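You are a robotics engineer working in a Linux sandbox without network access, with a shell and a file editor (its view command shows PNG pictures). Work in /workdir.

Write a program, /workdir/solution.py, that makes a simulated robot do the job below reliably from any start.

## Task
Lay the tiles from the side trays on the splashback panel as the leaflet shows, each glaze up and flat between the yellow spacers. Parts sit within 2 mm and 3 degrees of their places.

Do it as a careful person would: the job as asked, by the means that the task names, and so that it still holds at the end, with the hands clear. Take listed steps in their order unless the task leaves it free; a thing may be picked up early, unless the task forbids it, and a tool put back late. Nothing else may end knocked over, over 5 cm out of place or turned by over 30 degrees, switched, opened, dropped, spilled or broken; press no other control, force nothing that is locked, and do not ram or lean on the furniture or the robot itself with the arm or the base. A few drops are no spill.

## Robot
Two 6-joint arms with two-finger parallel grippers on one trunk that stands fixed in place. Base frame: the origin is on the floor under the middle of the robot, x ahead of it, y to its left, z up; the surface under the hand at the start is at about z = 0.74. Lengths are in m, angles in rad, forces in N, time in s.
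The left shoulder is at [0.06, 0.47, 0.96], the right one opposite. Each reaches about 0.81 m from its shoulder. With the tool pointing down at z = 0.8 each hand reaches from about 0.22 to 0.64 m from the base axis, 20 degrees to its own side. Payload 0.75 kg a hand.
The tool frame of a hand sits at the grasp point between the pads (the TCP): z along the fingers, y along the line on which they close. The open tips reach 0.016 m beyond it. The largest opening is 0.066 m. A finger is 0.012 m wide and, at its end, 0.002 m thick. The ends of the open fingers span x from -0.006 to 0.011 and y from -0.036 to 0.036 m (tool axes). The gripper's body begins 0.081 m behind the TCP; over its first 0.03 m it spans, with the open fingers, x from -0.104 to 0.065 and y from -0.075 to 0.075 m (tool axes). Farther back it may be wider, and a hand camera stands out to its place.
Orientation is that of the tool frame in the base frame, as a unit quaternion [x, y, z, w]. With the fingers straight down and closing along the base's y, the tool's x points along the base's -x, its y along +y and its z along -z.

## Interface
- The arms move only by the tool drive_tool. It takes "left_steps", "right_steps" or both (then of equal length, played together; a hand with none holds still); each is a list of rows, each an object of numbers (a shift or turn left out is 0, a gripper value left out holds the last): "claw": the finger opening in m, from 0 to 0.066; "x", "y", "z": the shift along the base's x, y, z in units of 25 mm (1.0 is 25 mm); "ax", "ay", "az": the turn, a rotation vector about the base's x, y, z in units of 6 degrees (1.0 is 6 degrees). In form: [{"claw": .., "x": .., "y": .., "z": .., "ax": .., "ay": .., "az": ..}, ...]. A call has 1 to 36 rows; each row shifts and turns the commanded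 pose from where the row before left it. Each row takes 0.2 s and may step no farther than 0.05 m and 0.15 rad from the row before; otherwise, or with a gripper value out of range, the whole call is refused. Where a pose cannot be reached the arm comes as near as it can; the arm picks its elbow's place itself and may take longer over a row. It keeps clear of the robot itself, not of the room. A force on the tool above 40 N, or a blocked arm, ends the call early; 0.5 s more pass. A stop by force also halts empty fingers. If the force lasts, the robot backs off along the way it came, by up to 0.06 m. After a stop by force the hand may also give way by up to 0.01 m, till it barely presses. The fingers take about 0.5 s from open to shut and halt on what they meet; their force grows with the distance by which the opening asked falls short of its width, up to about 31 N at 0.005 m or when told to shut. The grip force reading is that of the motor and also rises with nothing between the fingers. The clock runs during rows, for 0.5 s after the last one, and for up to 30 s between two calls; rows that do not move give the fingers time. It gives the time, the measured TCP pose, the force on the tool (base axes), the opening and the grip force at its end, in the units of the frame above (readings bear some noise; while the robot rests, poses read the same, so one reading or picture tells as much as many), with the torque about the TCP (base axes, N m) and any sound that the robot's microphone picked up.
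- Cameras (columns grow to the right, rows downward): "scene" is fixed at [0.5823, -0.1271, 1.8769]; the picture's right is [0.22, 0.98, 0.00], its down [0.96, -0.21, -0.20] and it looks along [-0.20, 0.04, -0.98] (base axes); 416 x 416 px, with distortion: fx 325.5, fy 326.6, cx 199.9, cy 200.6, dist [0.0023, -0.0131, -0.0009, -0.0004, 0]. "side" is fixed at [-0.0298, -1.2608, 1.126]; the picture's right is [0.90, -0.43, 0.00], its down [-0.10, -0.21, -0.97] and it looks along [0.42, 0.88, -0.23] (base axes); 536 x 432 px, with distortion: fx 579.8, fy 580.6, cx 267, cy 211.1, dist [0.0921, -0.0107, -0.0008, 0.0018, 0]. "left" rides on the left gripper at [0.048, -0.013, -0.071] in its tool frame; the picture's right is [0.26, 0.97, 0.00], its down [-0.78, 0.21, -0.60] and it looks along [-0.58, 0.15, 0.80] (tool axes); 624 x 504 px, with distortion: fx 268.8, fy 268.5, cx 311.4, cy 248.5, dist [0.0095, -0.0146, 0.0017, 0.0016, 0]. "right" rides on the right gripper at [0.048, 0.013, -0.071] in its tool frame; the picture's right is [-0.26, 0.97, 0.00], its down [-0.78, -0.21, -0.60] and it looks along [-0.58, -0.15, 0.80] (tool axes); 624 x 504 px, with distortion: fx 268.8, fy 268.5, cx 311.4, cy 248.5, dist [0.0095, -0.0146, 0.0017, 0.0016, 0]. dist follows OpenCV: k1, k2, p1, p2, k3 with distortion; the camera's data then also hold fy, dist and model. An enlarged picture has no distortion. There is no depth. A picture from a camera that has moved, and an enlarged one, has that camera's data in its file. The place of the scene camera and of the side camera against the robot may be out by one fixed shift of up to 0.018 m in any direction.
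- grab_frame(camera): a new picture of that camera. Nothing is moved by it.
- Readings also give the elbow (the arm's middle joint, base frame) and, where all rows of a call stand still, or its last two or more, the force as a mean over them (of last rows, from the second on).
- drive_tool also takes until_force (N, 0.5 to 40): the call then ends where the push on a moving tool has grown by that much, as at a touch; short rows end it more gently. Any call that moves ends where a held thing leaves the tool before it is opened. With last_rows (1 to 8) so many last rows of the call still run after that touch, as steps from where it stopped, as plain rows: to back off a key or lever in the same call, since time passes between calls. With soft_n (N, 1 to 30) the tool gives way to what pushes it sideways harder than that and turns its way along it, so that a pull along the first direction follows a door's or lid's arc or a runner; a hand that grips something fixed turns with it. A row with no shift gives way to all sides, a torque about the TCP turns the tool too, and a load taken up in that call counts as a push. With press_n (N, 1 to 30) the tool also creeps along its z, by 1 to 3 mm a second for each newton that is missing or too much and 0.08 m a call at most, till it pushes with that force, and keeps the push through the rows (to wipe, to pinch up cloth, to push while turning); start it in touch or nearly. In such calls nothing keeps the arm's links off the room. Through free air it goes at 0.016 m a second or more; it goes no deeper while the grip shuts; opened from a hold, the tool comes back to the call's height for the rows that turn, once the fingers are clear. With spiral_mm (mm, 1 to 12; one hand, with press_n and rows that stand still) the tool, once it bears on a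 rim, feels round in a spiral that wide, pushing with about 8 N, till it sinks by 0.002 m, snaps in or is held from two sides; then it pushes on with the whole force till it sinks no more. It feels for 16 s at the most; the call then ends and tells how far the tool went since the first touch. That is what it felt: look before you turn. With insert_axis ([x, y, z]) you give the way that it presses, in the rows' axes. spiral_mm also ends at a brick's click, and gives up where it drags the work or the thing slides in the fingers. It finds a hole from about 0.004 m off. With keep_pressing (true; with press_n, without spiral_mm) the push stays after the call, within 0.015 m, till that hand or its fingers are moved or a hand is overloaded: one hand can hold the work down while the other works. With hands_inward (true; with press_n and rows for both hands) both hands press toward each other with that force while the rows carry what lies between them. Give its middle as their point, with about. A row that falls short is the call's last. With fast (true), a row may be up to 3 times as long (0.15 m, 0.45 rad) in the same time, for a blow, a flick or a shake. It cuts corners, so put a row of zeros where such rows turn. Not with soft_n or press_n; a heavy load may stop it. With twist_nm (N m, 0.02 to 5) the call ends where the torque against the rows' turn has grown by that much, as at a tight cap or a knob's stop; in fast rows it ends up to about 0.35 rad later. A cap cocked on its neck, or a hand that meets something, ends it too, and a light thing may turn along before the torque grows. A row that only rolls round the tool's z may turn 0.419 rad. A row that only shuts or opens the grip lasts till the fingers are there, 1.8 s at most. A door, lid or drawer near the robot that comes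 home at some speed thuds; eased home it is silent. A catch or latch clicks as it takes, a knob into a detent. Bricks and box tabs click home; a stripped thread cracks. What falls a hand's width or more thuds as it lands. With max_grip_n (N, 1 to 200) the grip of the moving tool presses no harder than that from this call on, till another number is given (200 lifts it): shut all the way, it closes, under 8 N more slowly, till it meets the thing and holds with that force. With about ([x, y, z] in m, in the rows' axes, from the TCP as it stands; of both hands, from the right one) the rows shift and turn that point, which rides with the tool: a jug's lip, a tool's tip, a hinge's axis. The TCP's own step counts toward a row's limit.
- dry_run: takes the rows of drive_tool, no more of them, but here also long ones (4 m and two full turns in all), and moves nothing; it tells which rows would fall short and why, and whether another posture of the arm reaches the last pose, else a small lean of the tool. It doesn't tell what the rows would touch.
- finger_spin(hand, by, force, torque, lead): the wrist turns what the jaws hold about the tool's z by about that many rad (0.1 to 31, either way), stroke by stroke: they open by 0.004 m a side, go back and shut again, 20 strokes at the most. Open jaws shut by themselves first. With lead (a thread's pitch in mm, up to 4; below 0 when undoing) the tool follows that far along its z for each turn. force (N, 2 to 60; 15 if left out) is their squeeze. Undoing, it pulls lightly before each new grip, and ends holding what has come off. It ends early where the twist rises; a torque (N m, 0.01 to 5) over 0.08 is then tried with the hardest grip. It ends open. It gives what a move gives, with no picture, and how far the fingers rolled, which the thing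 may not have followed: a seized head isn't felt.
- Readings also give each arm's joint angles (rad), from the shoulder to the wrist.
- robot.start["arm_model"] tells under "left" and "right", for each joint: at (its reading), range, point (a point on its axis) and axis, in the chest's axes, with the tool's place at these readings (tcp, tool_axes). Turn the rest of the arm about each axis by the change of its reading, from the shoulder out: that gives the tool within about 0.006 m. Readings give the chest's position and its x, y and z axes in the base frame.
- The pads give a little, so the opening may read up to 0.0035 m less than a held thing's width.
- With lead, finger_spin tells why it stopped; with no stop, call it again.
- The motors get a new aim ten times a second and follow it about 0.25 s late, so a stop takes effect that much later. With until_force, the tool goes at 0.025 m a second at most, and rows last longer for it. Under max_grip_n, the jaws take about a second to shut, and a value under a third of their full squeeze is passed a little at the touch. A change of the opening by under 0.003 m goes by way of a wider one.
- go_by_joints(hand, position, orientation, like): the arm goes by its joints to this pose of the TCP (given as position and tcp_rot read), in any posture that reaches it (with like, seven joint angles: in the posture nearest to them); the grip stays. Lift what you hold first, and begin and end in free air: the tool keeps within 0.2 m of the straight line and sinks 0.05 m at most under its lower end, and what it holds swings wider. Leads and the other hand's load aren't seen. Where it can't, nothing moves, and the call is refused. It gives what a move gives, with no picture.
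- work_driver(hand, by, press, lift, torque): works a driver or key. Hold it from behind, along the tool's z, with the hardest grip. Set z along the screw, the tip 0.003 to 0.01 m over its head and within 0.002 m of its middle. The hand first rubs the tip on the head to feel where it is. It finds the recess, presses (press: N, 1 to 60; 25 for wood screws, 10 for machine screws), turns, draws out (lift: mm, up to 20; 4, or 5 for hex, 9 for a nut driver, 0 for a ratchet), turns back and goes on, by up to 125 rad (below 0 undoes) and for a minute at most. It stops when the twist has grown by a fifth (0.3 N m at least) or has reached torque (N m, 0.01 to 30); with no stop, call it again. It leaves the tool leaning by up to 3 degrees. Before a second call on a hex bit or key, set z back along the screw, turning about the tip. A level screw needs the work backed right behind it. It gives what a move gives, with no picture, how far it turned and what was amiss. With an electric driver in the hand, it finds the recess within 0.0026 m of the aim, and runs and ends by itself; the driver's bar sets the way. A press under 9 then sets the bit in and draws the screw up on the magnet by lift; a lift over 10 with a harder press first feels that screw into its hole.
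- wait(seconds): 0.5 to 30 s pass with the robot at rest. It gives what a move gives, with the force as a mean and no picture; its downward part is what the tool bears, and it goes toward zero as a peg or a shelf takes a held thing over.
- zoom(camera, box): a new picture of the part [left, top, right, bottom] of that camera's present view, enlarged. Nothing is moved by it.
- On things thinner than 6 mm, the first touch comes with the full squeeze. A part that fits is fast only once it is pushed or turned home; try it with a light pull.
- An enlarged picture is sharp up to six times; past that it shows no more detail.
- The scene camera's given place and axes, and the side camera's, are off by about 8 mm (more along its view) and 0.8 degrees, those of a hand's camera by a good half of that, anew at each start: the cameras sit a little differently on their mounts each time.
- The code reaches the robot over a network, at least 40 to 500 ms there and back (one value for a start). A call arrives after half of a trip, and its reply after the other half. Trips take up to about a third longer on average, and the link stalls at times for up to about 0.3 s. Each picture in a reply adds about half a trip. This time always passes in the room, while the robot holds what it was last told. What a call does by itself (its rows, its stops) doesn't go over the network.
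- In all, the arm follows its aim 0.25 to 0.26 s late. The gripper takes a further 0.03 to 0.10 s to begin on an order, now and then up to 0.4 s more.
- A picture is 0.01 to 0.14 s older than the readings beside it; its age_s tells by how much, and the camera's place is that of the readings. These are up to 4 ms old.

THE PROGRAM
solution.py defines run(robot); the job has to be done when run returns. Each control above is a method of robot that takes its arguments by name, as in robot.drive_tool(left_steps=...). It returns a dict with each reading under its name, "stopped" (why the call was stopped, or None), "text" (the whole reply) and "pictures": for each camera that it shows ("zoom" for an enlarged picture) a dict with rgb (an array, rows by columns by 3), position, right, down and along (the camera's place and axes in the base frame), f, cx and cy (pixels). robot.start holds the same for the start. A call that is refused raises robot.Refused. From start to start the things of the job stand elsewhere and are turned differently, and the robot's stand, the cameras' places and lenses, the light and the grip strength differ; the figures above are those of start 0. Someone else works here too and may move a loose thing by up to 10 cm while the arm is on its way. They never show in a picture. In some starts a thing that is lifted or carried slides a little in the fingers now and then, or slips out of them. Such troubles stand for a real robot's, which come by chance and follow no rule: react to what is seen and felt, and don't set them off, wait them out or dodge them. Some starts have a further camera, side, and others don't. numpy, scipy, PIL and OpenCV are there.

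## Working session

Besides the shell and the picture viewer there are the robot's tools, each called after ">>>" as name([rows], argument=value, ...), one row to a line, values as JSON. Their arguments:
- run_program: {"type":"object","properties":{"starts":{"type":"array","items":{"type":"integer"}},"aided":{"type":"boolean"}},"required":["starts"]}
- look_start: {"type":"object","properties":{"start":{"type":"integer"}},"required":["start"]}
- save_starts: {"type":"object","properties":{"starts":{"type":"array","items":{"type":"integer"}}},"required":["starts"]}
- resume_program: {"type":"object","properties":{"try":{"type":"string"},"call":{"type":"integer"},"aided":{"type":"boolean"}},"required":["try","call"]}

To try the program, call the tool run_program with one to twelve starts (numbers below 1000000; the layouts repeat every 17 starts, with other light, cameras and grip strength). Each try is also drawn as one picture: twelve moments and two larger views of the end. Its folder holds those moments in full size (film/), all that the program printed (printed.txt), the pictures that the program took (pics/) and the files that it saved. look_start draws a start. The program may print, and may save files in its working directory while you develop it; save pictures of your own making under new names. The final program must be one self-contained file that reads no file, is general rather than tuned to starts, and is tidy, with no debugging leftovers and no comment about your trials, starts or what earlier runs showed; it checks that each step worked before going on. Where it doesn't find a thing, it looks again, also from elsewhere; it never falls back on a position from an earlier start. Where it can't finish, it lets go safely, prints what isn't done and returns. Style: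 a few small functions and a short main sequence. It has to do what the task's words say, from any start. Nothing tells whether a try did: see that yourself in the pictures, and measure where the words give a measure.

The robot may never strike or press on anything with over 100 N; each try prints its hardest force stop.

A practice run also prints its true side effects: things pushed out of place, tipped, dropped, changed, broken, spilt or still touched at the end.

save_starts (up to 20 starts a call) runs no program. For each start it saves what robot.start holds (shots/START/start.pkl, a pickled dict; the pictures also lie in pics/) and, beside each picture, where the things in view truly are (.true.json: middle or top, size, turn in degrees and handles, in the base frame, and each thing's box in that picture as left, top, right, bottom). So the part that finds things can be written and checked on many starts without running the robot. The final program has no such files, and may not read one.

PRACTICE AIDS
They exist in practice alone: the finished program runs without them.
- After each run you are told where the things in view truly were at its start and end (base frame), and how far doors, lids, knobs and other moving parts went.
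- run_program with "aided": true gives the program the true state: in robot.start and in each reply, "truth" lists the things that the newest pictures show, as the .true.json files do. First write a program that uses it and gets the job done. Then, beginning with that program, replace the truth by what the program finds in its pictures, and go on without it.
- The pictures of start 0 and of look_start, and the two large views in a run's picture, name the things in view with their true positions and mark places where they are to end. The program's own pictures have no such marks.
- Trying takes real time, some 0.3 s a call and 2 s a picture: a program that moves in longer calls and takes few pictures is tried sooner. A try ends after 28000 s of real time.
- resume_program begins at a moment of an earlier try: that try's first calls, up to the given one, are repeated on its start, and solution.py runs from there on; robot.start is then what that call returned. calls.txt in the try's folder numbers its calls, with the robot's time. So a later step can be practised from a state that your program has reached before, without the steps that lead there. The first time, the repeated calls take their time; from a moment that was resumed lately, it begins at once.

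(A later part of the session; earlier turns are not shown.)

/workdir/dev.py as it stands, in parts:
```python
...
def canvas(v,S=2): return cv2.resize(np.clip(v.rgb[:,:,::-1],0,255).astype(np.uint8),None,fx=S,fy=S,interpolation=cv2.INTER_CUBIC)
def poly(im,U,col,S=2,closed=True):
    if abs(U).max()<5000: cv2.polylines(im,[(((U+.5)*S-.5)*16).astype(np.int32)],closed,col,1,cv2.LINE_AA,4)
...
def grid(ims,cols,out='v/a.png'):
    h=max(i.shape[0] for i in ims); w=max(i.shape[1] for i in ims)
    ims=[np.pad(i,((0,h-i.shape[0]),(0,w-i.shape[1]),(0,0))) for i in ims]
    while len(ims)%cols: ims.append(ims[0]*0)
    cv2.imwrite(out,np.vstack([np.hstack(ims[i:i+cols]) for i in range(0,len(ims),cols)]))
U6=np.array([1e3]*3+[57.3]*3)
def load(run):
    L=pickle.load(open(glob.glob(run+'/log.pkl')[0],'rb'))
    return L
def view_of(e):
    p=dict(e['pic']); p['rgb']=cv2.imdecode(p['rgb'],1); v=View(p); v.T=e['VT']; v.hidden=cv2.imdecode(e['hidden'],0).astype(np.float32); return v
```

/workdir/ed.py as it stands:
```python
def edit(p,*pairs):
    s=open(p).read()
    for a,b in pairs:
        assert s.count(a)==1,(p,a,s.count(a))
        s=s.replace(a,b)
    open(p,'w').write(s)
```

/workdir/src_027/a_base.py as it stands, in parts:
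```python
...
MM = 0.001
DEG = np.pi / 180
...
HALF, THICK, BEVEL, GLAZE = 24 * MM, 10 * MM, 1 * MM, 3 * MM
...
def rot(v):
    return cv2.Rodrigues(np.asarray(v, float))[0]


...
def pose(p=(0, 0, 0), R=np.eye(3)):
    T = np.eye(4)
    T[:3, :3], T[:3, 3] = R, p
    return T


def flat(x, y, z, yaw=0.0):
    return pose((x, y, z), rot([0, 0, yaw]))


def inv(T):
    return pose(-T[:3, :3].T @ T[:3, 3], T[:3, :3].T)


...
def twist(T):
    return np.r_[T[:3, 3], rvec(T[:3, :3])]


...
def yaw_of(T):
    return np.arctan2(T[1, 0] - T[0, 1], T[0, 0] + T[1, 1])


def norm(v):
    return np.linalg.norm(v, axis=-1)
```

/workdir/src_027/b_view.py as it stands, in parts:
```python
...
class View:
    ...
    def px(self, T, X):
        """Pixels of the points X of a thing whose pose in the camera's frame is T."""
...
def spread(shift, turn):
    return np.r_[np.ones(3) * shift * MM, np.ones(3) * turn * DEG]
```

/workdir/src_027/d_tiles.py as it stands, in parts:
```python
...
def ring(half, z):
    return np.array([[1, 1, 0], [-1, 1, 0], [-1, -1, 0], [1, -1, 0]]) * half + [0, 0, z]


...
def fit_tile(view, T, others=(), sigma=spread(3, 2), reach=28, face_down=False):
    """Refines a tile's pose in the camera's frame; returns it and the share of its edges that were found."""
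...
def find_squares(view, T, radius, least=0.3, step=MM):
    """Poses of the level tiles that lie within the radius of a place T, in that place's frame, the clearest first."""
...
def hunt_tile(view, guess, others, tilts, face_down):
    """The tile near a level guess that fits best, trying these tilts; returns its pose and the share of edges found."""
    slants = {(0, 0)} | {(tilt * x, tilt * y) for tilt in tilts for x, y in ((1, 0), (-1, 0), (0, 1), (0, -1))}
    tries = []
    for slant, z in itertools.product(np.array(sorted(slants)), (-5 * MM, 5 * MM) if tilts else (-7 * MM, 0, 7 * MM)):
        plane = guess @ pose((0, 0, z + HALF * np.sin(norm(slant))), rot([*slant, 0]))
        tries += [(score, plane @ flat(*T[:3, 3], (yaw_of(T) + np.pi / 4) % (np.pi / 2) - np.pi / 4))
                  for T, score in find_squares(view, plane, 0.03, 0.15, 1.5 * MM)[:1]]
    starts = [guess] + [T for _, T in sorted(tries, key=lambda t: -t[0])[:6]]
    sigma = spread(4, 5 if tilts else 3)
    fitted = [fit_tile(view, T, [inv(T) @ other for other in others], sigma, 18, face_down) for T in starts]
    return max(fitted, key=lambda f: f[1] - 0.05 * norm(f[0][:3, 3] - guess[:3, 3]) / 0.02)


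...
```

View /workdir/v/a.png

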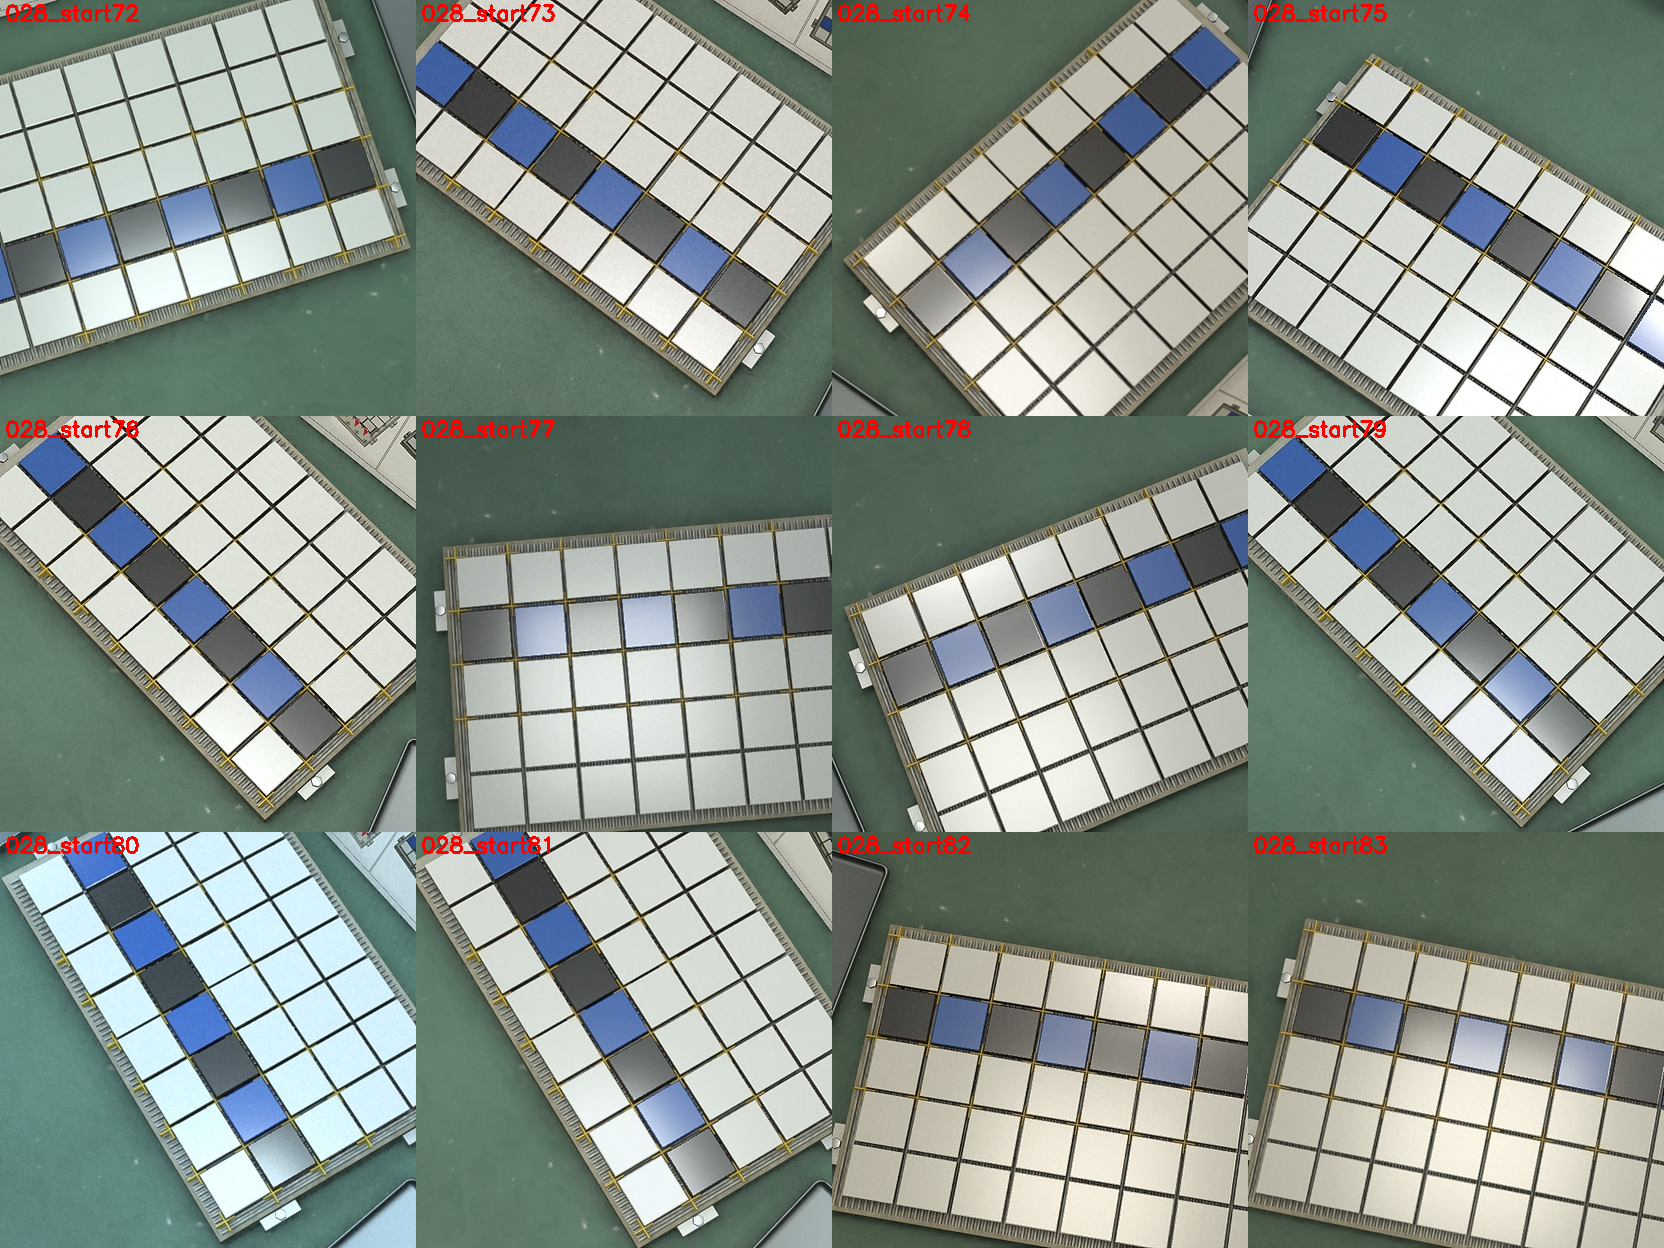

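```bash
cd /workdir && cat src/a_base.py src/f_site.py src/g_plan.py
```

```text
"""Lays the tiles of the two side trays on the splashback panel, row by row as the leaflet shows."""
import contextlib
import itertools

import cv2
import numpy as np
from scipy.spatial.transform import Rotation

MM = 0.001
DEG = np.pi / 180
TABLE_Z, TRAY_Z, BED_Z = 0.740, 0.744, 0.761
HALF, THICK, BEVEL, GLAZE = 24 * MM, 10 * MM, 1 * MM, 3 * MM
PITCH = 51.5 * MM
# A spacer's bar: half length, half width, half width of its ridge, height of shoulder and ridge.
BAR = np.array([10, 1.22, 0.35, 2.8, 5.0]) * MM
TIP_Z = 16 * MM
SPACERS = np.array([[i * PITCH, j * PITCH, 0] for i in range(4) for j in range(7)])


# ---------------------------------------------------------------- poses

def rot(v):
    return cv2.Rodrigues(np.asarray(v, float))[0]


def rvec(R):
    return Rotation.from_matrix(R).as_rotvec()


def pose(p=(0, 0, 0), R=np.eye(3)):
    T = np.eye(4)
    T[:3, :3], T[:3, 3] = R, p
    return T


def flat(x, y, z, yaw=0.0):
    return pose((x, y, z), rot([0, 0, yaw]))


def inv(T):
    return pose(-T[:3, :3].T @ T[:3, 3], T[:3, :3].T)


def apply(T, X):
    return np.asarray(X) @ T[:3, :3].T + T[:3, 3]


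def twist(T):
    return np.r_[T[:3, 3], rvec(T[:3, :3])]


def untwist(v):
    return pose(v[:3], rot(v[3:]))


def raised(T, dz):
    return pose((0, 0, dz)) @ T


def yaw_of(T):
    return np.arctan2(T[1, 0] - T[0, 1], T[0, 0] + T[1, 1])


def norm(v):
    return np.linalg.norm(v, axis=-1)


# ---------------------------------------------------------------- the site

FROM_AFAR, FROM_NEAR, IN_HAND = range(3)
BARE = "bare"
# Overlapping parts of the table for the scene camera to look at: x, y and radius.
AROUND_PANEL = (0.6, -0.41, 0.31), (0.38, -0.4, 0.29), (0.32, 0, 0.25), (0.38, 0.37, 0.27), (0.56, 0.38, 0.28)


def in_square(T, X, margin=0.0):
    return abs(apply(inv(T), X)[..., :2]).max(-1) < HALF + margin


def apart(a, b):
    return norm(a[:2, 3] - b[:2, 3])


def colour_from_afar(glaze):
    """What a tile seems to be from the colour of its top over that of a white one."""
    blueness = glaze[2] / glaze[0]
    return BARE if blueness < 0.88 else "blue" if blueness > 1.2 else "white" if glaze.mean() > 0.8 else "black"


class Tile:
    """A tile not yet laid. One that is stray has left its place in the tray, and is examined before it is gripped."""

    def __init__(self, place, colour, stray=False):
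        self.place, self.shown, self.colour, self.known = place, place, colour, FROM_AFAR
        self.stray, self.examined, self.failed = stray, False, []

    @property
    def face_down(self):
        return self.colour == BARE

    def take_over(self, old):
        """Keeps what was known of this tile; how it lies, only if it has not stirred."""
        turn = abs(np.sin(2 * yaw_of(inv(old.shown) @ self.shown)))
        self.colour, self.known, self.failed, self.stray = old.colour, old.known, old.failed, old.stray or turn > 0.25
        if old.examined and turn < 0.12 and apart(old.shown, self.shown) < 2.5 * MM:
            self.place, self.examined = old.place, True


class Site:
    """What is known of the panel and the tiles."""

    def __init__(self, robot):
        self.robot, self.panel, self.loose, self.shown = robot, None, [], {}
        self.laid = {(r, c) for r in range(5) for c in range(8) if r > 2 or c > 5}
        self.colours, self.fresh, self.patience = {}, False, 30

    def laid_poses(self):
        return [cell_pose(cell) for cell in self.laid]

    def obstacles(self, but=None):
        return [self.panel @ T for T in self.laid_poses()] + [t.place for t in self.loose if t is not but]

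    def over_panel(self, X, margin=0.0):
        middle = np.array([2.5, 4]) * PITCH
        return (abs(apply(inv(self.panel), X)[..., :2] - middle) < middle + 0.015 + margin).all(-1)

    def overview(self, middle, radius):
        """An enlarged picture of the scene camera around a point."""
        whole = View(self.robot.start["pictures"]["scene"])
        half = min(whole.f[0] * radius / apply(inv(whole.T), middle)[2], whole.size.min() / 2)
        uv = np.clip(whole.px(inv(whole.T), middle), half, whole.size - half)
        box = [int(a) for a in np.r_[uv - half, uv + half]]
        return View(self.robot.zoom(camera="scene", box=box)["pictures"]["zoom"], gain_of(self.robot, "scene"))

    def locate_panel(self):
        windows = (0.52, -0.03, 0.27), (0.5, -0.06, 0.21), (0.52, 0, 0.36), (0.5, 0.1, 0.25), (0.5, -0.2, 0.25)
        for x, y, radius in windows:
            self.panel = find_panel(self.overview([x, y, BED_Z], radius))
            if self.panel is not None:
                return
        raise Trouble("the panel was not found")

    def squares(self, view, middle, radius):
        """Score, place and colour of the tiles that a picture shows around a point of the table."""
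        found, base = [], inv(view.T)
        for place, score in find_squares(view, base @ middle, radius, step=1.5 * MM):
            place = middle @ place
            above = view.on_plane(base, view.px(base @ place, [[0, 0, THICK]]), BED_Z + THICK)[0]
            if self.over_panel(above):
                place[:3, 3] = above - [0, 0, THICK]
            if view.sees(view.px(base @ place, ring(HALF, THICK))).all():
                found.append((score, place, glaze_of(view, base @ place)))
        rec("survey", view, found=list(found))  #DBG
        return found

    def all_tiles(self):
        """The tiles that the scene camera shows on the panel and around it, laid or not."""
        middle, found, tiles = apply(self.panel, [2 * PITCH, 4 * PITCH, 0]), [], []
        for x, y, radius in (*middle[:2], 0.29), *AROUND_PANEL:
            found += self.squares(self.overview([x, y, TRAY_Z], radius), flat(x, y, TRAY_Z), radius)
        white = np.median([glaze for *_, glaze in found] or [1], 0)
        for score, place, glaze in sorted(found, key=lambda f: -f[0]):
            if all(apart(place, tile.place) > 0.03 for tile in tiles):
                tiles.append(Tile(place, colour_from_afar(glaze / white)))
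                tiles[-1].glaze, tiles[-1].score = glaze / white, score  #DBG
        return tiles

    def cell_under(self, place):
        """The cell that a tile seems to fill, if any."""
        T = inv(self.panel) @ place
        cell = tuple(int(i) for i in T[:2, 3] // PITCH)
        square = abs(np.sin(2 * yaw_of(T))) < 0.15 and apart(T, cell_pose(cell)) < 6 * MM
        return cell if square and 0 <= cell[0] < 5 and 0 <= cell[1] < 8 else None

    def survey(self):
        """Lists the loose tiles anew, keeping what was learnt of those that have not moved."""
        tiles, before, first = self.all_tiles(), self.loose, not self.shown
        self.shown = {self.cell_under(t.place): t.colour for t in tiles}
        self.loose = [t for t in tiles if self.cell_under(t.place) not in self.laid]
        moved = []
        for tile in [] if first else self.loose:
            old = next((old for old in before if apart(tile.place, old.shown) < 8 * MM), None)
            if old is None:
                tile.stray = True
                moved.append(tile)
            else:
                tile.take_over(old)
                before.remove(old)
        if len(moved) == len(before) == 1 and not (moved[0].face_down or before[0].face_down):
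            moved[0].colour, moved[0].known = before[0].colour, min(before[0].known, FROM_NEAR)
        self.fresh = True
        say("survey", len(self.loose), " ".join("%s%s(%.2f %.2f %.2f)" % (t.colour[:3], "*%.3f,%.3f" % tuple(t.place[:2, 3]) * int(t.stray), t.score, t.glaze.mean(), t.glaze[2] / t.glaze[0]) for t in self.loose if first or t.stray), "unshown", [c for c in self.laid if c not in self.shown])  #DBG

    def open_cells(self):
        return [cell for cell in self.colours if cell not in self.laid]

    def enter(self, tile, cell):
        self.loose.remove(tile)
        self.laid.add(cell)

    def tiles_for(self, colour):
        """The loose tiles of a colour or, failing those, the ones whose colour is hidden or may have been mistaken."""
        needed, found = [self.colours[cell] for cell in self.open_cells()], [t.colour for t in self.loose]
        doubtful = [t for t in self.loose if t.known < IN_HAND and found.count(t.colour) > needed.count(t.colour)]
        return ([t for t in self.loose if t.colour == colour] or [t for t in self.loose if t.face_down]
                or [t for t in doubtful if t.known == FROM_AFAR] or doubtful)

    def free_spot(self, but=None, gap=0.058, across=(0, -0.04, 0.04, -0.08, 0.08)):
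        """A place on the table in front of the panel, clear of the loose tiles."""
        spots = [flat(apply(self.panel, [0, 4 * PITCH, 0])[0] - gap, y, TABLE_Z) for y in across]
        return max(spots, key=lambda T: min([0.075] + [apart(T, t.place) for t in self.loose if t is not but]))

    def turning_pose(self, tile, side):
        """A tile just above a free spot, tipped so far past upright that it will fall onto its other face."""
        spot = self.free_spot(tile, 0.125, side * np.array([0.05, 0.09, 0]))
        return spot @ flat(0, 0, 0.055, side * 66 * DEG) @ pose(R=rot([0, 108 * DEG, 0]))


# ---------------------------------------------------------------- planning

GRIP_DEPTH, CARRY_Z, BRACKET = 5 * MM, BED_Z + 28 * MM, 13 * MM
GRIPPER_BODY = [[x, k * half, -0.081] for x, half in ((0.065, 0.075), (-0.104, 0.03)) for k in (-1, 0, 1)]


def grip_pose(lean, back):
    """The tool in a tile's frame: the fingertips just below its top, and back from its middle by so much."""
    R = tool_turn(0, lean)
    lowest, pinch = R @ [4.3 * MM, 0, TIP_Z], R @ [(-0.7 + 5 * min(1, lean / (25 * DEG))) * MM, 0, TIP_Z]
    return pose((-back - pinch[0], 0, THICK - GRIP_DEPTH - lowest[2]), R)


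def grip_depth(grip):
    return THICK - apply(grip, [[4.3 * MM, 0, TIP_Z], [-5.7 * MM, 0, TIP_Z]])[:, 2].min()


# Each grip with what it costs: the more the tool leans and the farther back it holds, the farther the tile reaches.
GRIPS = [(abs(lean - 18) / 10 + (max(lean - 36, 0) / 8) ** 2 + abs(back) / 6, grip_pose(lean * DEG, back * MM))
         for lean in (0, 8, 14, 18, 22, 26, 30, 34, 38, 42, 45, 48) for back in (0, 7, 13, -13)]
GRIPS.sort(key=lambda grip: grip[0])


def hover_over(place, grip):
    return raised(place @ grip @ pose((0, 0, -0.025)), 0.025)


def carry_rise(place):
    """How far a tile has to rise to clear the panel."""
    return max(CARRY_Z - apply(place, ring(HALF, 0))[:, 2].min(), 0.02)


def tipped(place, roll):
    """A tile tipped sideways about its lower edge, which brings the wrist nearer to the shoulder."""
    edge = pose((0, -np.sign(roll) * HALF, 0))
    return place @ edge @ pose(R=rot([roll, 0, 0])) @ inv(edge)


def fits(site, arm, T, spare=0.0):
    """Whether the arm reaches a pose near the work and so much beyond it, with the gripper's body clear of the work."""
    out = (T[:3, 3] - arm.shoulder) * [1, 1, 0]
    if min(arm.room(pose(spare * out / norm(out)) @ T), arm.room(raised(T, 0.04))) < 0:
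        return False
    body = apply(T, GRIPPER_BODY)
    return (body[:, 2] > np.where(site.over_panel(body), BED_Z, TRAY_Z) + THICK + 4 * MM).all()


def least_roll(site, arm, goal, grip, most, spare=0.0):
    """The least that a tile has to be tipped at the goal for the arm to reach it, or None."""
    rolls = -arm.side * np.arange(0, most + DEG, 2 * DEG)
    return next((roll for roll in rolls if fits(site, arm, tipped(goal, roll) @ grip, spare)), None)


def crowding(site, tile, place, grip):
    """How far the panel or other tiles reach into the room that the fingers need beside a tile, in mm."""
    x, beside = apply(grip, [0, 0, TIP_Z])[0], np.arange(1, 13)
    X = apply(place, [[[x + dx * MM, side * (HALF + (d + 0.45 * up) * MM), THICK - GRIP_DEPTH + up * MM]
                       for dx in (-9, 0, 9) for side in (-1, 1) for up in (0, 8, 16)] for d in beside])
    blocked = site.over_panel(X) & (X[..., 2] < BED_Z) | site.over_panel(X, BRACKET) & (X[..., 2] < TABLE_Z + BRACKET)
    for other in site.obstacles(tile):
        if apart(other, place) < 0.09:
            blocked |= in_square(other, X) & (apply(inv(other), X)[..., 2] < THICK - MM)
    return (13 - beside[blocked.any(1)]).max(initial=0)


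def strain(arm, T):
    """What a pose costs for a nearly straight elbow, which makes the arm inexact and its force reading high."""
    bend = arm.solve(T)[2]
    return 15 * max(0.72 - bend, 0) + 40 * max(arm.least_bend - bend, 0)


def pick_cost(site, arm, tile, place, grip):
    """What it costs to grip a tile from this side; a side from which that has failed costs more."""
    yaw = yaw_of(place)
    if abs(yaw) > 2.3 or not fits(site, arm, place @ grip, 9 * MM) or arm.room(hover_over(place, grip)) <= 0:
        return np.inf
    cost = strain(arm, place @ grip) + 0.4 * abs(yaw) + 1.5 * crowding(site, tile, place, grip) + 10 * abs(place[2, 1])
    return cost + 8 * sum(abs(np.cos(yaw - failed)) > 0.7 for failed in tile.failed)


def best_move(site, arm, tile, goal):
    """The cheapest way for one arm to take a tile to the goal: cost, the tile's pose as gripped, and the grip."""
    best = np.inf, None, None
    for cost, grip in GRIPS:
        roll = least_roll(site, arm, raised(goal, 3 * MM), grip, 6 * DEG, 9 * MM) if cost < best[0] else None
        if roll is None:
            continue
        end = raised(tipped(goal, roll) @ grip, carry_rise(goal))
        cost += abs(roll) / (2 * DEG) + strain(arm, tipped(goal, roll) @ grip)
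        for quarter in range(4):
            place = tile.place @ flat(0, 0, 0, quarter * np.pi / 2)
            total, start = cost + pick_cost(site, arm, tile, place, grip), raised(place @ grip, carry_rise(place))
            if total < best[0] and min(map(arm.room, arm.route(start, end))) > 0:
                best = total, place, grip
    return best


def next_move(site, arms, cell, colour):
    """Chooses arm, tile and grip, and tells whether the tile can go straight on or has to be set down on the way."""
    goal, spot, options = site.panel @ cell_pose(cell), site.free_spot(), []
    onward = min(best_move(site, arm, Tile(spot, colour), goal)[0] for arm in arms)
    in_the_way = [t for t in site.loose if site.over_panel(t.place[:3, 3], 0.01)]
    wanted = site.tiles_for(colour)
    blockers = [t for t in in_the_way if in_square(goal, t.place[:3, 3], 0.03)]
    for tile in blockers or [t for t in in_the_way if len(t.failed) < 5] or wanted:
        urge = 12 * tile.stray + 6 * min(norm(tile.place[:2, 3] - arm.shoulder[:2]) for arm in arms)
        moves = []
        if tile in wanted or tile.face_down:
            moves += [(arm, site.turning_pose(tile, arm.side) if tile.face_down else goal, 0) for arm in arms]
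        if apart(tile.place, spot) > 0.1 or tile.known < IN_HAND or tile.failed or tile in in_the_way:
            moves += [(arm, spot, min(onward, 20) + 5) for arm in arms]
        for arm, target, extra in moves:
            cost, place, grip = best_move(site, arm, tile, target)
            options.append((cost + extra - urge, arm, tile, place, grip, target is not spot))
    cost, *move = min(options, key=lambda option: option[0], default=[np.inf])
    if cost == np.inf:
        raise Trouble("no %s tile can be brought to its place" % colour)
    return move
```

```bash
cd /workdir && cat src/e_arm.py; cat t37.py; cat dev.py; cat final.sh mk.sh
```

```text
# ---------------------------------------------------------------- the arms

SHOULDER = np.array([0.06, 0.47, 0.96])
UPPER_ARM, FOREARM, HAND = 0.3059, 0.300, 0.1997
# Joints: waist, upper arm from the vertical, elbow's bend, forearm's roll, wrist's bend, tool's roll.
LOWEST = np.array([-1.7, -0.9, 0.15, -1.7, 0.3, -2.9])
HIGHEST = np.array([1.7, 1.408, 2.6, 1.7, 2.15, 2.9])
SLACK, BACK_OFF = np.array([[1.5, 19, 3, 3, 3, 3], [4, 21, 9, 9, 9, 9]]) * 1e-3
SAG = np.array([0, 0.024, 0, 0, 0, 0])
CLOSE_VIEW, FINGER_VIEW = [104, 0, 520, 336], [156, 90, 468, 342]


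class Trouble(Exception):
    """A step did not work out."""


class ForceStop(Trouble):
    """The arm stopped on its force reading, which the joints' friction alone can raise that far."""


def tool_turn(yaw, lean):
    """Fingers down, closing across the direction yaw and leaning out along it."""
    return rot([0, 0, yaw]) @ rot([0, np.pi - lean, 0])


def finger_lines(width):
    """The outlines of both fingers as the hand's camera sees them, in the tool frame."""
    line = np.array([[12.3, 19.3, -24], [4.3, 1.5, 16], [4.3, 0, 16], [-5.7, 0, 16], [-23.1, 4.8, -34]]) * MM
    line[:, 1] += width / 2 + 0.1 * MM
    return line[::-1], line * [1, -1, 1]


def fit_fingers(views, widths, T):
    """The tool's pose in the camera's frame, from pictures of the fingers, and the share of edges found."""
    def outline(view, width):
        lines = [np.stack([line[:-1], line[1:]], 1) for line in finger_lines(width)]
        X, _, n = edge_points(view, T, lines, 4.0)
        return X[X[:, 2] > -5 * MM], n[X[:, 2] > -5 * MM]

    steps = np.arange(-18, 18.1, 1.5) * MM
    shifts, score = np.array(list(itertools.product(steps, repeat=3))), 0
    for view, width in zip(views, widths):
        X, n = (part[::3] for part in outline(view, width))
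        light = np.minimum(cv2.GaussianBlur(view.rgb[..., 1], (0, 0), 2), np.percentile(view.rgb[..., 1], 50))
        uv = view.px(T, X + shifts[:, None])
        score = score + (sample(light, uv + 5 * n) - sample(light, uv - 5 * n)).mean(1)
    T = prior = T @ pose(shifts[score.argmax()])
    for reach in (12, 6, 3, 2):
        parts = []
        for view, width in zip(views, widths):
            X, n = outline(view, width)
            uv = view.px(T, X)
            offset, height = peaks(*slopes(view.rgb[..., 1], uv, n, reach))
            parts.append((X, n, uv + offset[:, None] * n, np.clip((height - 8) / 25, 0, 1) * view.sees(uv)))
        X, n, goal, weight = (np.concatenate(part) for part in zip(*parts))
        T, miss = align(views[0], T, X, n, goal, weight, max(reach / 2.5, 0.8), prior, spread(5, 1))
    return T, ((abs(miss) < 1) & (weight > 0.1)).mean()


class Arm:
    """One arm. Its joints come to rest short of their aims, and its camera tells where they really put the tool."""

    def __init__(self, robot, name):
        self.robot, self.name, self.side = robot, name, 1 if name == "left" else -1
        self.shoulder = SHOULDER * [1, self.side, 1]
        self.reading = robot.start
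        self.mount = inv(self.read_pose()) @ View(robot.start["pictures"][name]).T
        self.aim, self.way, self.pressed, self.parked = self.q - SAG / 2, np.ones(6), 0.0, False
        self.errors, self.bearings, self.fixes, self.recent = np.zeros(9), [], [], []
        self.tile, self.held, self.least_bend = None, None, 0.0

    def read_pose(self):
        turn = Rotation.from_quat(self.reading[self.name + "_tcp_rot"]).as_matrix()
        return pose(self.reading[self.name + "_position"], turn)

    @property
    def q(self):
        return self.inverse(self.read_pose())

    @property
    def width(self):
        return self.reading[self.name + "_width"]

    def forward(self, q):
        """The tool's pose at these joint angles, and how it moves with each of them."""
        R, p, joints = np.eye(3), self.shoulder, []
        for angle, axis, length in zip(q, (2, 1, 1, 2, 1, 2), (0, UPPER_ARM, FOREARM, 0, HAND, 0)):
            joints.append((R[:, axis], p))
            R = R @ rot(np.eye(3)[axis] * angle)
            p = p + R[:, 2] * length
        axes, points = np.array(joints).transpose(1, 0, 2)
        return pose(p, R), np.c_[np.cross(axes, p - points), axes].T

    def inverse(self, T):
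        """Joint angles for a pose; out of reach, those of the arm stretched toward it."""
        x, y, z = T[:3, 3] - HAND * T[:3, 2] - self.shoulder
        cosine = (x * x + y * y + z * z - UPPER_ARM ** 2 - FOREARM ** 2) / (2 * UPPER_ARM * FOREARM)
        waist, bend = np.arctan2(y, x), np.arccos(np.clip(cosine, -1, 1))
        upper = np.arctan2(np.hypot(x, y), z) - np.arctan2(FOREARM * np.sin(bend), UPPER_ARM + FOREARM * np.cos(bend))
        M = (rot([0, 0, waist]) @ rot([0, upper + bend, 0])).T @ T[:3, :3]
        return np.array([waist, upper, bend, np.arctan2(M[1, 2], M[0, 2]), np.arccos(np.clip(M[2, 2], -1, 1)),
                         np.arctan2(M[2, 1], -M[2, 0])])

    def solve(self, T):
        """The joint angles that will be read when the tool really is at T."""
        return self.inverse(pose(-self.errors[6:]) @ T) - self.errors[:6]

    def true_pose(self):
        return pose(self.errors[6:]) @ self.forward(self.q + self.errors[:6])[0]

    def room(self, T):
        """How far the joints stay from their limits at T; below 0 if it is out of reach."""
        q = self.solve(T)
        return min((q - LOWEST).min(), (HIGHEST - q).min())

    def tune(self, around):
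        """Fits joint offsets and a shift to the places where the tool was seen, above all those near these angles."""
        sigma = np.r_[0.02, 0.03, 0.03, 0.05, 0.05, 0.05, np.ones(3) * 10 * MM]
        for _ in range(3):
            H, g = np.diag(1 / sigma ** 2), -self.errors / sigma ** 2
            for i, (q, seen) in enumerate(self.recent + self.fixes):
                T, J = self.forward(q + self.errors[:6])
                J = np.c_[J, np.eye(6, 3)]
                miss = np.r_[seen[:3, 3] - T[:3, 3] - self.errors[6:], rvec(seen[:3, :3] @ T[:3, :3].T)]
                w = 1 / (spread(5, 1.5) * ((0.04 if i < len(self.recent) else 0.5) + norm(q - around))) ** 2
                H, g = H + (J.T * w) @ J, g + J.T @ (w * miss)
            self.errors = self.errors + np.linalg.solve(H, g)

    def learn(self, thing, seen):
        """Takes in that a thing of known pose shows at the pose 'seen' in the camera's frame."""
        self.recent.append((self.q, thing @ inv(seen) @ inv(self.mount)))
        self.tune(self.q)

    def forget(self):
        """Drops all that was learnt since the first bearings."""
        self.fixes, self.recent = list(self.bearings), []
        self.tune(self.q)

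    def drive(self, aims, claw=None, **options):
        """Moves through these joint angles, one row or more for each."""
        rows, last, self.parked = [], self.forward(self.aim)[0], False
        for aim in np.clip(aims, LOWEST - 0.1, HIGHEST + 0.008):
            T = self.forward(aim)[0]
            step = np.r_[(T[:3, 3] - last[:3, 3]) / 0.025, rvec(T[:3, :3] @ last[:3, :3].T) / (6 * DEG)]
            count = int(max(norm(step[:3]) / 1.9, norm(step[3:]) / 1.4)) + 1
            row = dict(zip(("x", "y", "z", "ax", "ay", "az"), (step / count).tolist()))
            rows += [row if claw is None else dict(row, claw=float(claw))] * count
            last, self.aim = T, aim
        for first in range(0, len(rows), 36):
            self.reading = self.robot.drive_tool(**{self.name + "_steps": rows[first:first + 36]}, **options)
            why = self.reading["stopped"]
            if why:
                self.aim = self.q - SAG / 2
                if "force" not in why:
                    raise Trouble(why)
                self.least_bend = max(self.least_bend, min(self.q[2] + 0.12, 0.85))
                raise ForceStop(why)

    def park(self):
        """Goes up and aside, out of the way of the other arm and of the scene camera."""
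        if not self.parked:
            self.lift(np.clip(0.83 - self.true_pose()[2, 3], 0.01, 0.09))
            self.travel(pose((0.22, 0.74 * self.side, 1.0), tool_turn(45 * DEG * self.side, 0)))
            self.parked = True

    def holds(self):
        return 0.043 < self.width < 0.0495 and self.reading[self.name + "_gripper_force"] > 8

    def blocked(self):
        """Whether the open fingers bear on something."""
        return not self.holds() and self.reading[self.name + "_force"][2] > 19

    def route(self, start, goal):
        """Poses from start to goal, the wrist on a straight line and the tool no lower than that between its ends."""
        turn = rvec(goal[:3, :3] @ start[:3, :3].T)
        a, b = (apply(T, [0, 0, -HAND]) for T in (start, goal))
        count = int(max(norm(goal[:3, 3] - start[:3, 3]) / 0.035, norm(b - a) / 0.035, norm(turn) / 0.12)) + 1
        path = []
        for t in np.linspace(0, 1, count + 1)[1:]:
            T = pose(a + t * (b - a), rot(t * turn) @ start[:3, :3]) @ pose((0, 0, HAND))
            T[2, 3] = start[2, 3] + t * (goal[2, 3] - start[2, 3])
            path.append(T)
        return path

    def aim_at(self, q, way):
        """What to ask for so that the joints, moving that way, come to rest at q."""
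        return q - SAG + way * SLACK

    def absorb(self, q, in_air):
        """Allows from now on for half of what the arm rests off q; near the work, for no more than a light push."""
        aim, wanted, seen = self.forward(self.aim)[0], self.forward(q)[0], self.read_pose()
        shift = (seen - wanted)[:3, 3] / 2
        if not in_air:
            shift[2] = min(shift[2], 4 * MM - self.pressed)
        self.pressed = 0.0 if in_air else self.pressed + shift[2]
        self.aim = self.inverse(pose(aim[:3, 3] + shift, rot(rvec(seen[:3, :3] @ wanted[:3, :3].T) / 2) @ aim[:3, :3]))

    def descend(self, goal, rise, lead=(), claw=None):
        """Comes down to the goal, each joint taking up its slack from the same side each time; returns the miss."""
        q, above = self.solve(goal), self.solve(raised(goal, rise))
        self.way = np.where(abs(q - above) > 0.08 * rise, np.sign(q - above), self.way)
        back = self.aim_at(above, 0) - self.way * BACK_OFF
        down = [self.aim_at(above + t * (q - above), self.way) for t in (0, 0.5, 1, 1, 1)]
        if not lead:
            back = np.where((above - self.q) * self.way > 0, down[0], back)
        self.drive([*lead, back, back, (back + down[0]) / 2, *down], claw)
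        LAGS.append((self.name, len(lead), q, self.way, self.aim, self.q, rise, self.width, self.reading[self.name + "_force"]))  #DBG
        self.absorb(q, in_air=len(lead) > 0)
        return (self.true_pose() - goal)[:3, 3]

    def settle(self, goal, tries=1, rise=7 * MM):
        """Comes down to the goal, and does so again while the joints stick short of it or slide past it."""
        for _ in range(tries):
            try:
                miss = self.descend(goal, rise)
            except ForceStop:
                say("FORCE STOP", self.reading["stopped"], self.q)  #DBG
                miss = self.descend(goal, rise)
            if abs(miss).max() < 1.3 * MM or self.blocked():
                return

    def travel(self, goal, claw=None):
        """Goes across to a pose above the work."""
        hub = pose((0.42, 0.32 * self.side, 0.9), tool_turn(0, 0))
        above = raised(goal, 5 * MM)
        path = self.route(self.true_pose(), above)
        if min(map(self.room, path[:-1] or path)) < -0.03:
            path = self.route(self.true_pose(), hub) + self.route(hub, above)
        start = [self.solve(T) for T in path]
        for fix in self.recent[-1:]:
            self.fixes = [old for old in self.fixes if norm(old[0] - fix[0]) > 0.2] + [fix]
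        self.recent = []
        self.tune(self.solve(goal))
        change = self.solve(above) - start[-1]
        lead = [self.aim_at(q + change * (i + 1) / len(start), -np.eye(6)[1]) for i, q in enumerate(start)]
        self.descend(goal, 5 * MM, lead, claw)

    def lift(self, height):
        """Goes straight up."""
        path = [self.solve(raised(self.true_pose(), z)) for z in (0, min(height, 8 * MM), min(height, 20 * MM), height)]
        way = np.where(abs(path[-1] - path[0]) > 0.08 * height, np.sign(path[-1] - path[0]), self.way)
        self.drive([self.aim_at(q, way) for q in path])

    def grip(self, claw, **options):
        self.drive([self.aim] * 2, claw, **options)

    def look(self, box=CLOSE_VIEW):
        """A picture of the hand's camera, with the fingers masked and the camera where it is believed to be."""
        reply = self.robot.zoom(camera=self.name, box=box) if box else self.robot.grab_frame(camera=self.name)
        view = View(reply["pictures"]["zoom" if box else self.name], gain_of(self.robot, self.name))
        view.T = self.true_pose() @ self.mount
        for line in finger_lines(self.width):
            uv = view.px(inv(self.mount), line)
            uv[[0, -1]] += 4 * (uv[[0, -1]] - uv[[1, -2]])
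            cv2.fillPoly(view.hidden, [uv.round().astype(np.int32)], 1)
        view.hidden = cv2.dilate(view.hidden, np.ones((9, 9)))
        return view

    def calibrate(self):
        """Finds how the camera sits on the hand from the outlines of the fingers; tells whether that worked."""
        views, widths = [], []
        for claw in (0.03, 0.06):
            self.drive([self.aim] * 4, claw)
            views.append(self.look(FINGER_VIEW))
            views[-1].hidden[:] = 0
            widths.append(self.width)
        T, share = fit_fingers(views, widths, inv(self.mount))
        if share > 0.7:
            self.mount = inv(T)
        return share > 0.7
from dev import *
E=[];P=[]
for r in sorted(glob.glob('runs/02[0-9]_start*')):
    if not glob.glob(r+'/log.pkl'): continue
    notes=[l for l in open(r+'/notes.txt')]
    ex=[float(l.split()[1]) for l in notes if l.startswith(' examine')]; pk=[float(l.split()[1]) for l in notes if l.startswith(' pick')]
    L=load(r)
    a=[(i,e) for i,e in enumerate(L) if e['tag']=='examine']; b=[(i,e) for i,e in enumerate(L) if e['tag']=='pick']
    if '022_start47' in r: a=a[:6]
    E+=[(r[5:],i,s,e) for (i,e),s in zip(a,ex)]; P+=[(r[5:],i,s,e) for (i,e),s in zip(b,pk) if s<.72]
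print(len(E),len(P)); pickle.dump((E,P),open('/tmp/ex.pkl','wb'))
print(np.histogram([e[2] for e in E],[0,.5,.6,.7,.8,.9,1.01]))
import glob,pickle,time,json,sys
for _f in sorted(glob.glob('/workdir/src/[a-y]_*.py')): exec(compile(open(_f).read(),_f,'exec'))
np.set_printoptions(precision=2,suppress=True,linewidth=200)
def canvas(v,S=2): return cv2.resize(np.clip(v.rgb[:,:,::-1],0,255).astype(np.uint8),None,fx=S,fy=S,interpolation=cv2.INTER_CUBIC)
def poly(im,U,col,S=2,closed=True):
    if abs(U).max()<5000: cv2.polylines(im,[(((U+.5)*S-.5)*16).astype(np.int32)],closed,col,1,cv2.LINE_AA,4)
def dots(im,U,col,S=2,r=14):
    for u in U: cv2.circle(im,tuple((((u+.5)*S-.5)*16).astype(int)),r,col,-1,cv2.LINE_AA,4)
def grid(ims,cols,out='v/a.png'):
    h=max(i.shape[0] for i in ims); w=max(i.shape[1] for i in ims)
    ims=[np.pad(i,((0,h-i.shape[0]),(0,w-i.shape[1]),(0,0))) for i in ims]
    while len(ims)%cols: ims.append(ims[0]*0)
    cv2.imwrite(out,np.vstack([np.hstack(ims[i:i+cols]) for i in range(0,len(ims),cols)]))
U6=np.array([1e3]*3+[57.3]*3)
def load(run):
    L=pickle.load(open(glob.glob(run+'/log.pkl')[0],'rb'))
    return L
def view_of(e):
    p=dict(e['pic']); p['rgb']=cv2.imdecode(p['rgb'],1); v=View(p); v.T=e['VT']; v.hidden=cv2.imdecode(e['hidden'],0).astype(np.float32); return v
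#!/bin/bash
cd /workdir; cat src/[a-y]_*.py | grep -v '#DBG$' | sed 's/^#REL//' > ${1:-solution.py}; python3 -m py_compile ${1:-solution.py}
#!/bin/bash
cd /workdir; cat src/[a-y]_*.py dbg.py $@ > solution.py; python3 -m py_compile solution.py
```

```bash
cd /workdir && nproc && cat > t39.py <<'EOF'
from dev import *
E,P=pickle.load(open('/tmp/ex.pkl','rb'))
def hunt2(view, guess, others, tilts, face_down):
    slants = {(0, 0)} | {(tilt * x, tilt * y) for tilt in tilts for x, y in ((1, 0), (-1, 0), (0, 1), (0, -1))}
    tries = []
    for slant, z in itertools.product(np.array(sorted(slants)), (-5 * MM, 5 * MM, 15*MM)):
        plane = guess @ pose((0, 0, z + HALF * np.sin(norm(slant))), rot([*slant, 0]))
        tries += [(score, plane @ flat(*T[:3, 3], (yaw_of(T) + np.pi / 4) % (np.pi / 2) - np.pi / 4))
                  for T, score in find_squares(view, plane, 0.03, 0.15, 1.5 * MM)[:1]]
    starts, fitted = [guess] + [T for _, T in sorted(tries, key=lambda t: -t[0])[:9]], []
    sigma = spread(4, 5)
    for keep in (4,2,0):
        new = [fit_tile(view, T, [inv(T) @ other for other in others], sigma, 18, face_down) for T in starts]
        new.sort(key=lambda f: -(f[1] - 0.05 * norm(f[0][:3, 3] - guess[:3, 3]) / 0.02))
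        fitted += new
        if new[0][1] > 0.9: break
        starts=[f[0] for f in new[:keep]]
    return max(fitted, key=lambda f: f[1] - 0.05 * norm(f[0][:3, 3] - guess[:3, 3]) / 0.02)
k=int(sys.argv[1]); N=int(sys.argv[2]); tl=(12*DEG,26*DEG,42*DEG); t=0;n=0
for r,i,s,e in [x for j,x in enumerate(E) if x[2]<.93 or j%6==0][k::N]:
    v=view_of(e); fd=e['colour']=='bare'
    T1,s1=hunt_tile(v,e['T0'],(),tl,fd); t0=time.time(); T2,s2=hunt2(v,e['T0'],(),tl,fd); t+=time.time()-t0; n+=1
    d=twist(inv(T1)@T2)*U6
    if abs(s1-s2)>.04 or abs(d).max()>2.5: print(r,i,e['colour'],'%.2f %.2f'%(s1,s2),np.round(twist(inv(e['T0'])@T1)*U6),np.round(twist(inv(e['T0'])@T2)*U6))
print(n,t/n)
EOF
ls /tmp/ex.pkl || python3 t37.py
(OMP_NUM_THREADS=1 python3 t39.py 0 2 > /tmp/o0.txt & OMP_NUM_THREADS=1 python3 t39.py 1 2 > /tmp/o1.txt; wait); cat /tmp/o0.txt /tmp/o1.txt
```

```text
2
/tmp/ex.pkl
022_start47 121 black 0.88 0.95 [13.  6.  3. 15.  2. -0.] [12.  6.  4. 17.  3.  1.]
026_start45 124 blue 0.76 1.00 [  5.  -1.  11.  -2. -43.  -8.] [  6.  -1.   8.  -7. -30. -10.]
028_start82 218 white 0.68 0.84 [ 12.   4.  12.   1. -28.  -7.] [  6.   5.  16.   9. -11.  -4.]
028_start82 232 white 0.70 0.86 [ 12.   4.  11.   1. -27.  -7.] [ 5.  5. 17.  9. -9. -4.]
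22 1.6540224118666216
020_start22 176 white 0.64 0.67 [-1.  0.  0.  1. -0.  0.] [-2.  1.  2.  9. -1.  1.]
028_start82 225 white 0.59 1.00 [ 4.  1. 10. 13. 10. -0.] [-0.  4. 17. 11. 14. -3.]
028_start82 256 white 0.60 1.00 [13. 12.  2. 11.  7. -4.] [ 1.  9. 17. 12. 16. -3.]
21 1.6715949830554782
```

```bash
cd /workdir && python3 - <<'EOF'
from ed import edit
edit('src/d_tiles.py',
('''    for slant, z in itertools.product(np.array(sorted(slants)), (-5 * MM, 5 * MM) if tilts else (-7 * MM, 0, 7 * MM)):
        plane = guess @ pose((0, 0, z + HALF * np.sin(norm(slant))), rot([*slant, 0]))
''','''    for slant, z in itertools.product(np.array(sorted(slants)), (-5, 5, 15) if tilts else (-7, 0, 7)):
        plane = guess @ pose((0, 0, z * MM + HALF * np.sin(norm(slant))), rot([*slant, 0]))
'''),
('''    starts = [guess] + [T for _, T in sorted(tries, key=lambda t: -t[0])[:6]]
    sigma = spread(4, 5 if tilts else 3)
    fitted = [fit_tile(view, T, [inv(T) @ other for other in others], sigma, 18, face_down) for T in starts]
    return max(fitted, key=lambda f: f[1] - 0.05 * norm(f[0][:3, 3] - guess[:3, 3]) / 0.02)
''','''    starts = [guess] + [T for _, T in sorted(tries, key=lambda t: -t[0])[:9]]
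    sigma, fitted = spread(4, 5 if tilts else 3), []
    for keep in (4, 2, 0):
        refined = [fit_tile(view, T, [inv(T) @ other for other in others], sigma, 18, face_down) for T in starts]
        fitted += refined
        starts = [T for T, _ in sorted(refined, key=merit)[::-1][:keep] if tilts and max(fitted, key=merit)[1] < 0.9]
    return max(fitted, key=merit)
'''),
('''    slants = {(0, 0)} | {(tilt''','''    def merit(fit):
        return fit[1] - 0.05 * norm(fit[0][:3, 3] - guess[:3, 3]) / 0.02

    slants = {(0, 0)} | {(tilt'''))
EOF
cat > t40.py <<'EOF'
from dev import *
E,P=pickle.load(open('/tmp/ex.pkl','rb'))
print(len(P))
ims=[]
for r,i,s,e in P:
    v=view_of(e); fd=e['colour']=='bare'
    T1,s1=fit_tile(v,e['T0'],(),spread(2,1.2),18,fd)
    T2,s2=fit_tile(v,e['T0'],(),spread(4,4),40,fd)
    T3,s3=fit_tile(v,T2,(),spread(4,4),25,fd)
    print(r,i,e['colour'],'%.2f: %.2f %.2f %.2f'%(s,s1,s2,s3),np.round(twist(inv(e['T0'])@T1)*U6),np.round(twist(inv(e['T0'])@T2)*U6),np.round(twist(inv(e['T0'])@T3)*U6))
    im=canvas(v,1)
    poly(im,v.px(T1,ring(HALF,THICK)),(0,0,255),1); poly(im,v.px(T3 if s3>s2 else T2,ring(HALF,THICK)),(0,255,0),1)
    cv2.putText(im,'%s %d'%(r,i),(5,20),0,.6,(0,0,255),2); ims.append(cv2.resize(im,None,fx=.66,fy=.66,interpolation=cv2.INTER_AREA))
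grid(ims[:20],4)
EOF
python3 t40.py
```

```text
20
020_start26 73 blue 0.69: 0.69 0.70 0.86 [-1. -1. -1.  0. -1.  0.] [-1. -1. -1.  1. -1.  0.] [-1. -1. -1.  0. -1.  0.]
021_start27 81 black 0.68: 0.68 0.67 0.67 [ 0. -0. -1.  0.  0.  0.] [ 0. -0. -1.  1.  0.  0.] [ 0. -0. -1.  1.  0.  0.]
021_start27 120 blue 0.00: 0.00 0.00 0.00 [-0. -0.  0. -0. -0.  0.] [-0. -0.  0. -0. -0. -0.] [-0. -0.  0. -0. -0. -0.]
021_start39 89 black 0.07: 0.07 0.08 0.07 [-0. -2. -1. -0.  0. -0.] [-0. -3. -1. -0.  0. -0.] [-0. -6. -2. -0. -0.  1.]
021_start40 106 blue 0.15: 0.15 0.16 0.17 [ 3. -0.  3.  0. -0. -0.] [ 4.  0.  6. -0. -1.  0.] [ 8.  0. 11.  0. -3. -0.]
022_start36 85 black 0.69: 0.69 0.71 0.71 [ 1.  0.  1. -0. -0.  0.] [ 1.  0.  1.  0. -1.  0.] [ 1.  0.  1.  0. -1.  0.]
022_start43 39 white 0.17: 0.17 0.28 0.27 [ 2. -0.  3.  0. -0. -0.] [-6. -0. -0.  0. -1.  1.] [-6. -0. -0.  0. -1.  1.]
026_start45 126 blue 0.39: 0.39 0.66 1.00 [-1.  0. -2. -1.  0.  1.] [-1. -0. -3. -6.  7.  4.] [-3. -1.  2. -6. 12.  4.]
026_start45 132 blue 0.63: 0.63 0.99 0.99 [-1.  2. -4.  0.  0.  1.] [-0.  8. -5.  1. -1.  2.] [-0.  8. -5.  1. -1.  2.]
026_start52 63 black 0.70: 0.70 0.70 0.70 [ 0.  0.  0. -0. -0. -0.] [ 0.  0.  0. -0. -0. -0.] [ 0.  0.  0. -0. -0. -0.]
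026_start53 125 black 0.63: 0.63 1.00 1.00 [-0.  1. -6. -1. -0.  0.] [-0.  1. -6.  1. -3.  1.] [-0.  1. -6.  1. -3.  1.]
027_start61 87 black 0.00: 0.00 0.00 0.00 [ 0. -0.  0.  0. -0. -0.] [ 0. -0.  0.  0. -0. -0.] [ 0. -0.  0.  0. -0. -0.]
027_start63 67 blue 0.59: 0.59 0.98 0.99 [-1.  3. -2. -0.  0. -1.] [ 2.  3. -5. -1. -4. -1.] [ 2.  3. -5. -1. -4. -1.]
027_start67 77 black 0.16: 0.16 0.16 0.16 [ 3.  0.  4. -0. -0.  0.] [ 3.  0.  4. -1. -1.  1.] [ 3.  0.  4. -0. -1.  0.]
028_start78 59 black 0.71: 0.71 0.72 0.72 [-1.  1. -1.  0.  0.  0.] [-1.  1. -1.  1.  0.  1.] [-1.  1. -1.  1.  0.  1.]
028_start78 60 black 0.67: 0.67 0.67 0.67 [-0.  0. -0. -0. -0. -0.] [-0.  0. -0. -0. -0. -0.] [-0.  0. -0. -0. -0. -0.]
028_start80 7 white 0.64: 0.64 0.63 0.64 [-0.  0. -1. -0. -0. -0.] [ 0.  0. -0. -0. -2. -0.] [ 1.  0. -1. -1. -3. -1.]
028_start82 242 white 0.57: 0.57 1.00 1.00 [-1.  1.  0.  0.  0. -1.] [-2.  1.  4. 12.  0.  3.] [-2.  1.  4. 13.  0.  3.]
028_start82 265 white 0.34: 0.33 1.00 1.00 [-0. -2. -4.  1.  1.  0.] [-5. -2. -5. -0.  1.  0.] [-5. -2. -5. -0.  1.  0.]
028_start82 295 bare 0.69: 0.69 0.68 0.68 [ 0. -0.  0.  0. -0. -0.] [ 0. -0.  0.  0. -1. -0.] [ 0. -0.  0.  0. -1. -0.]
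```

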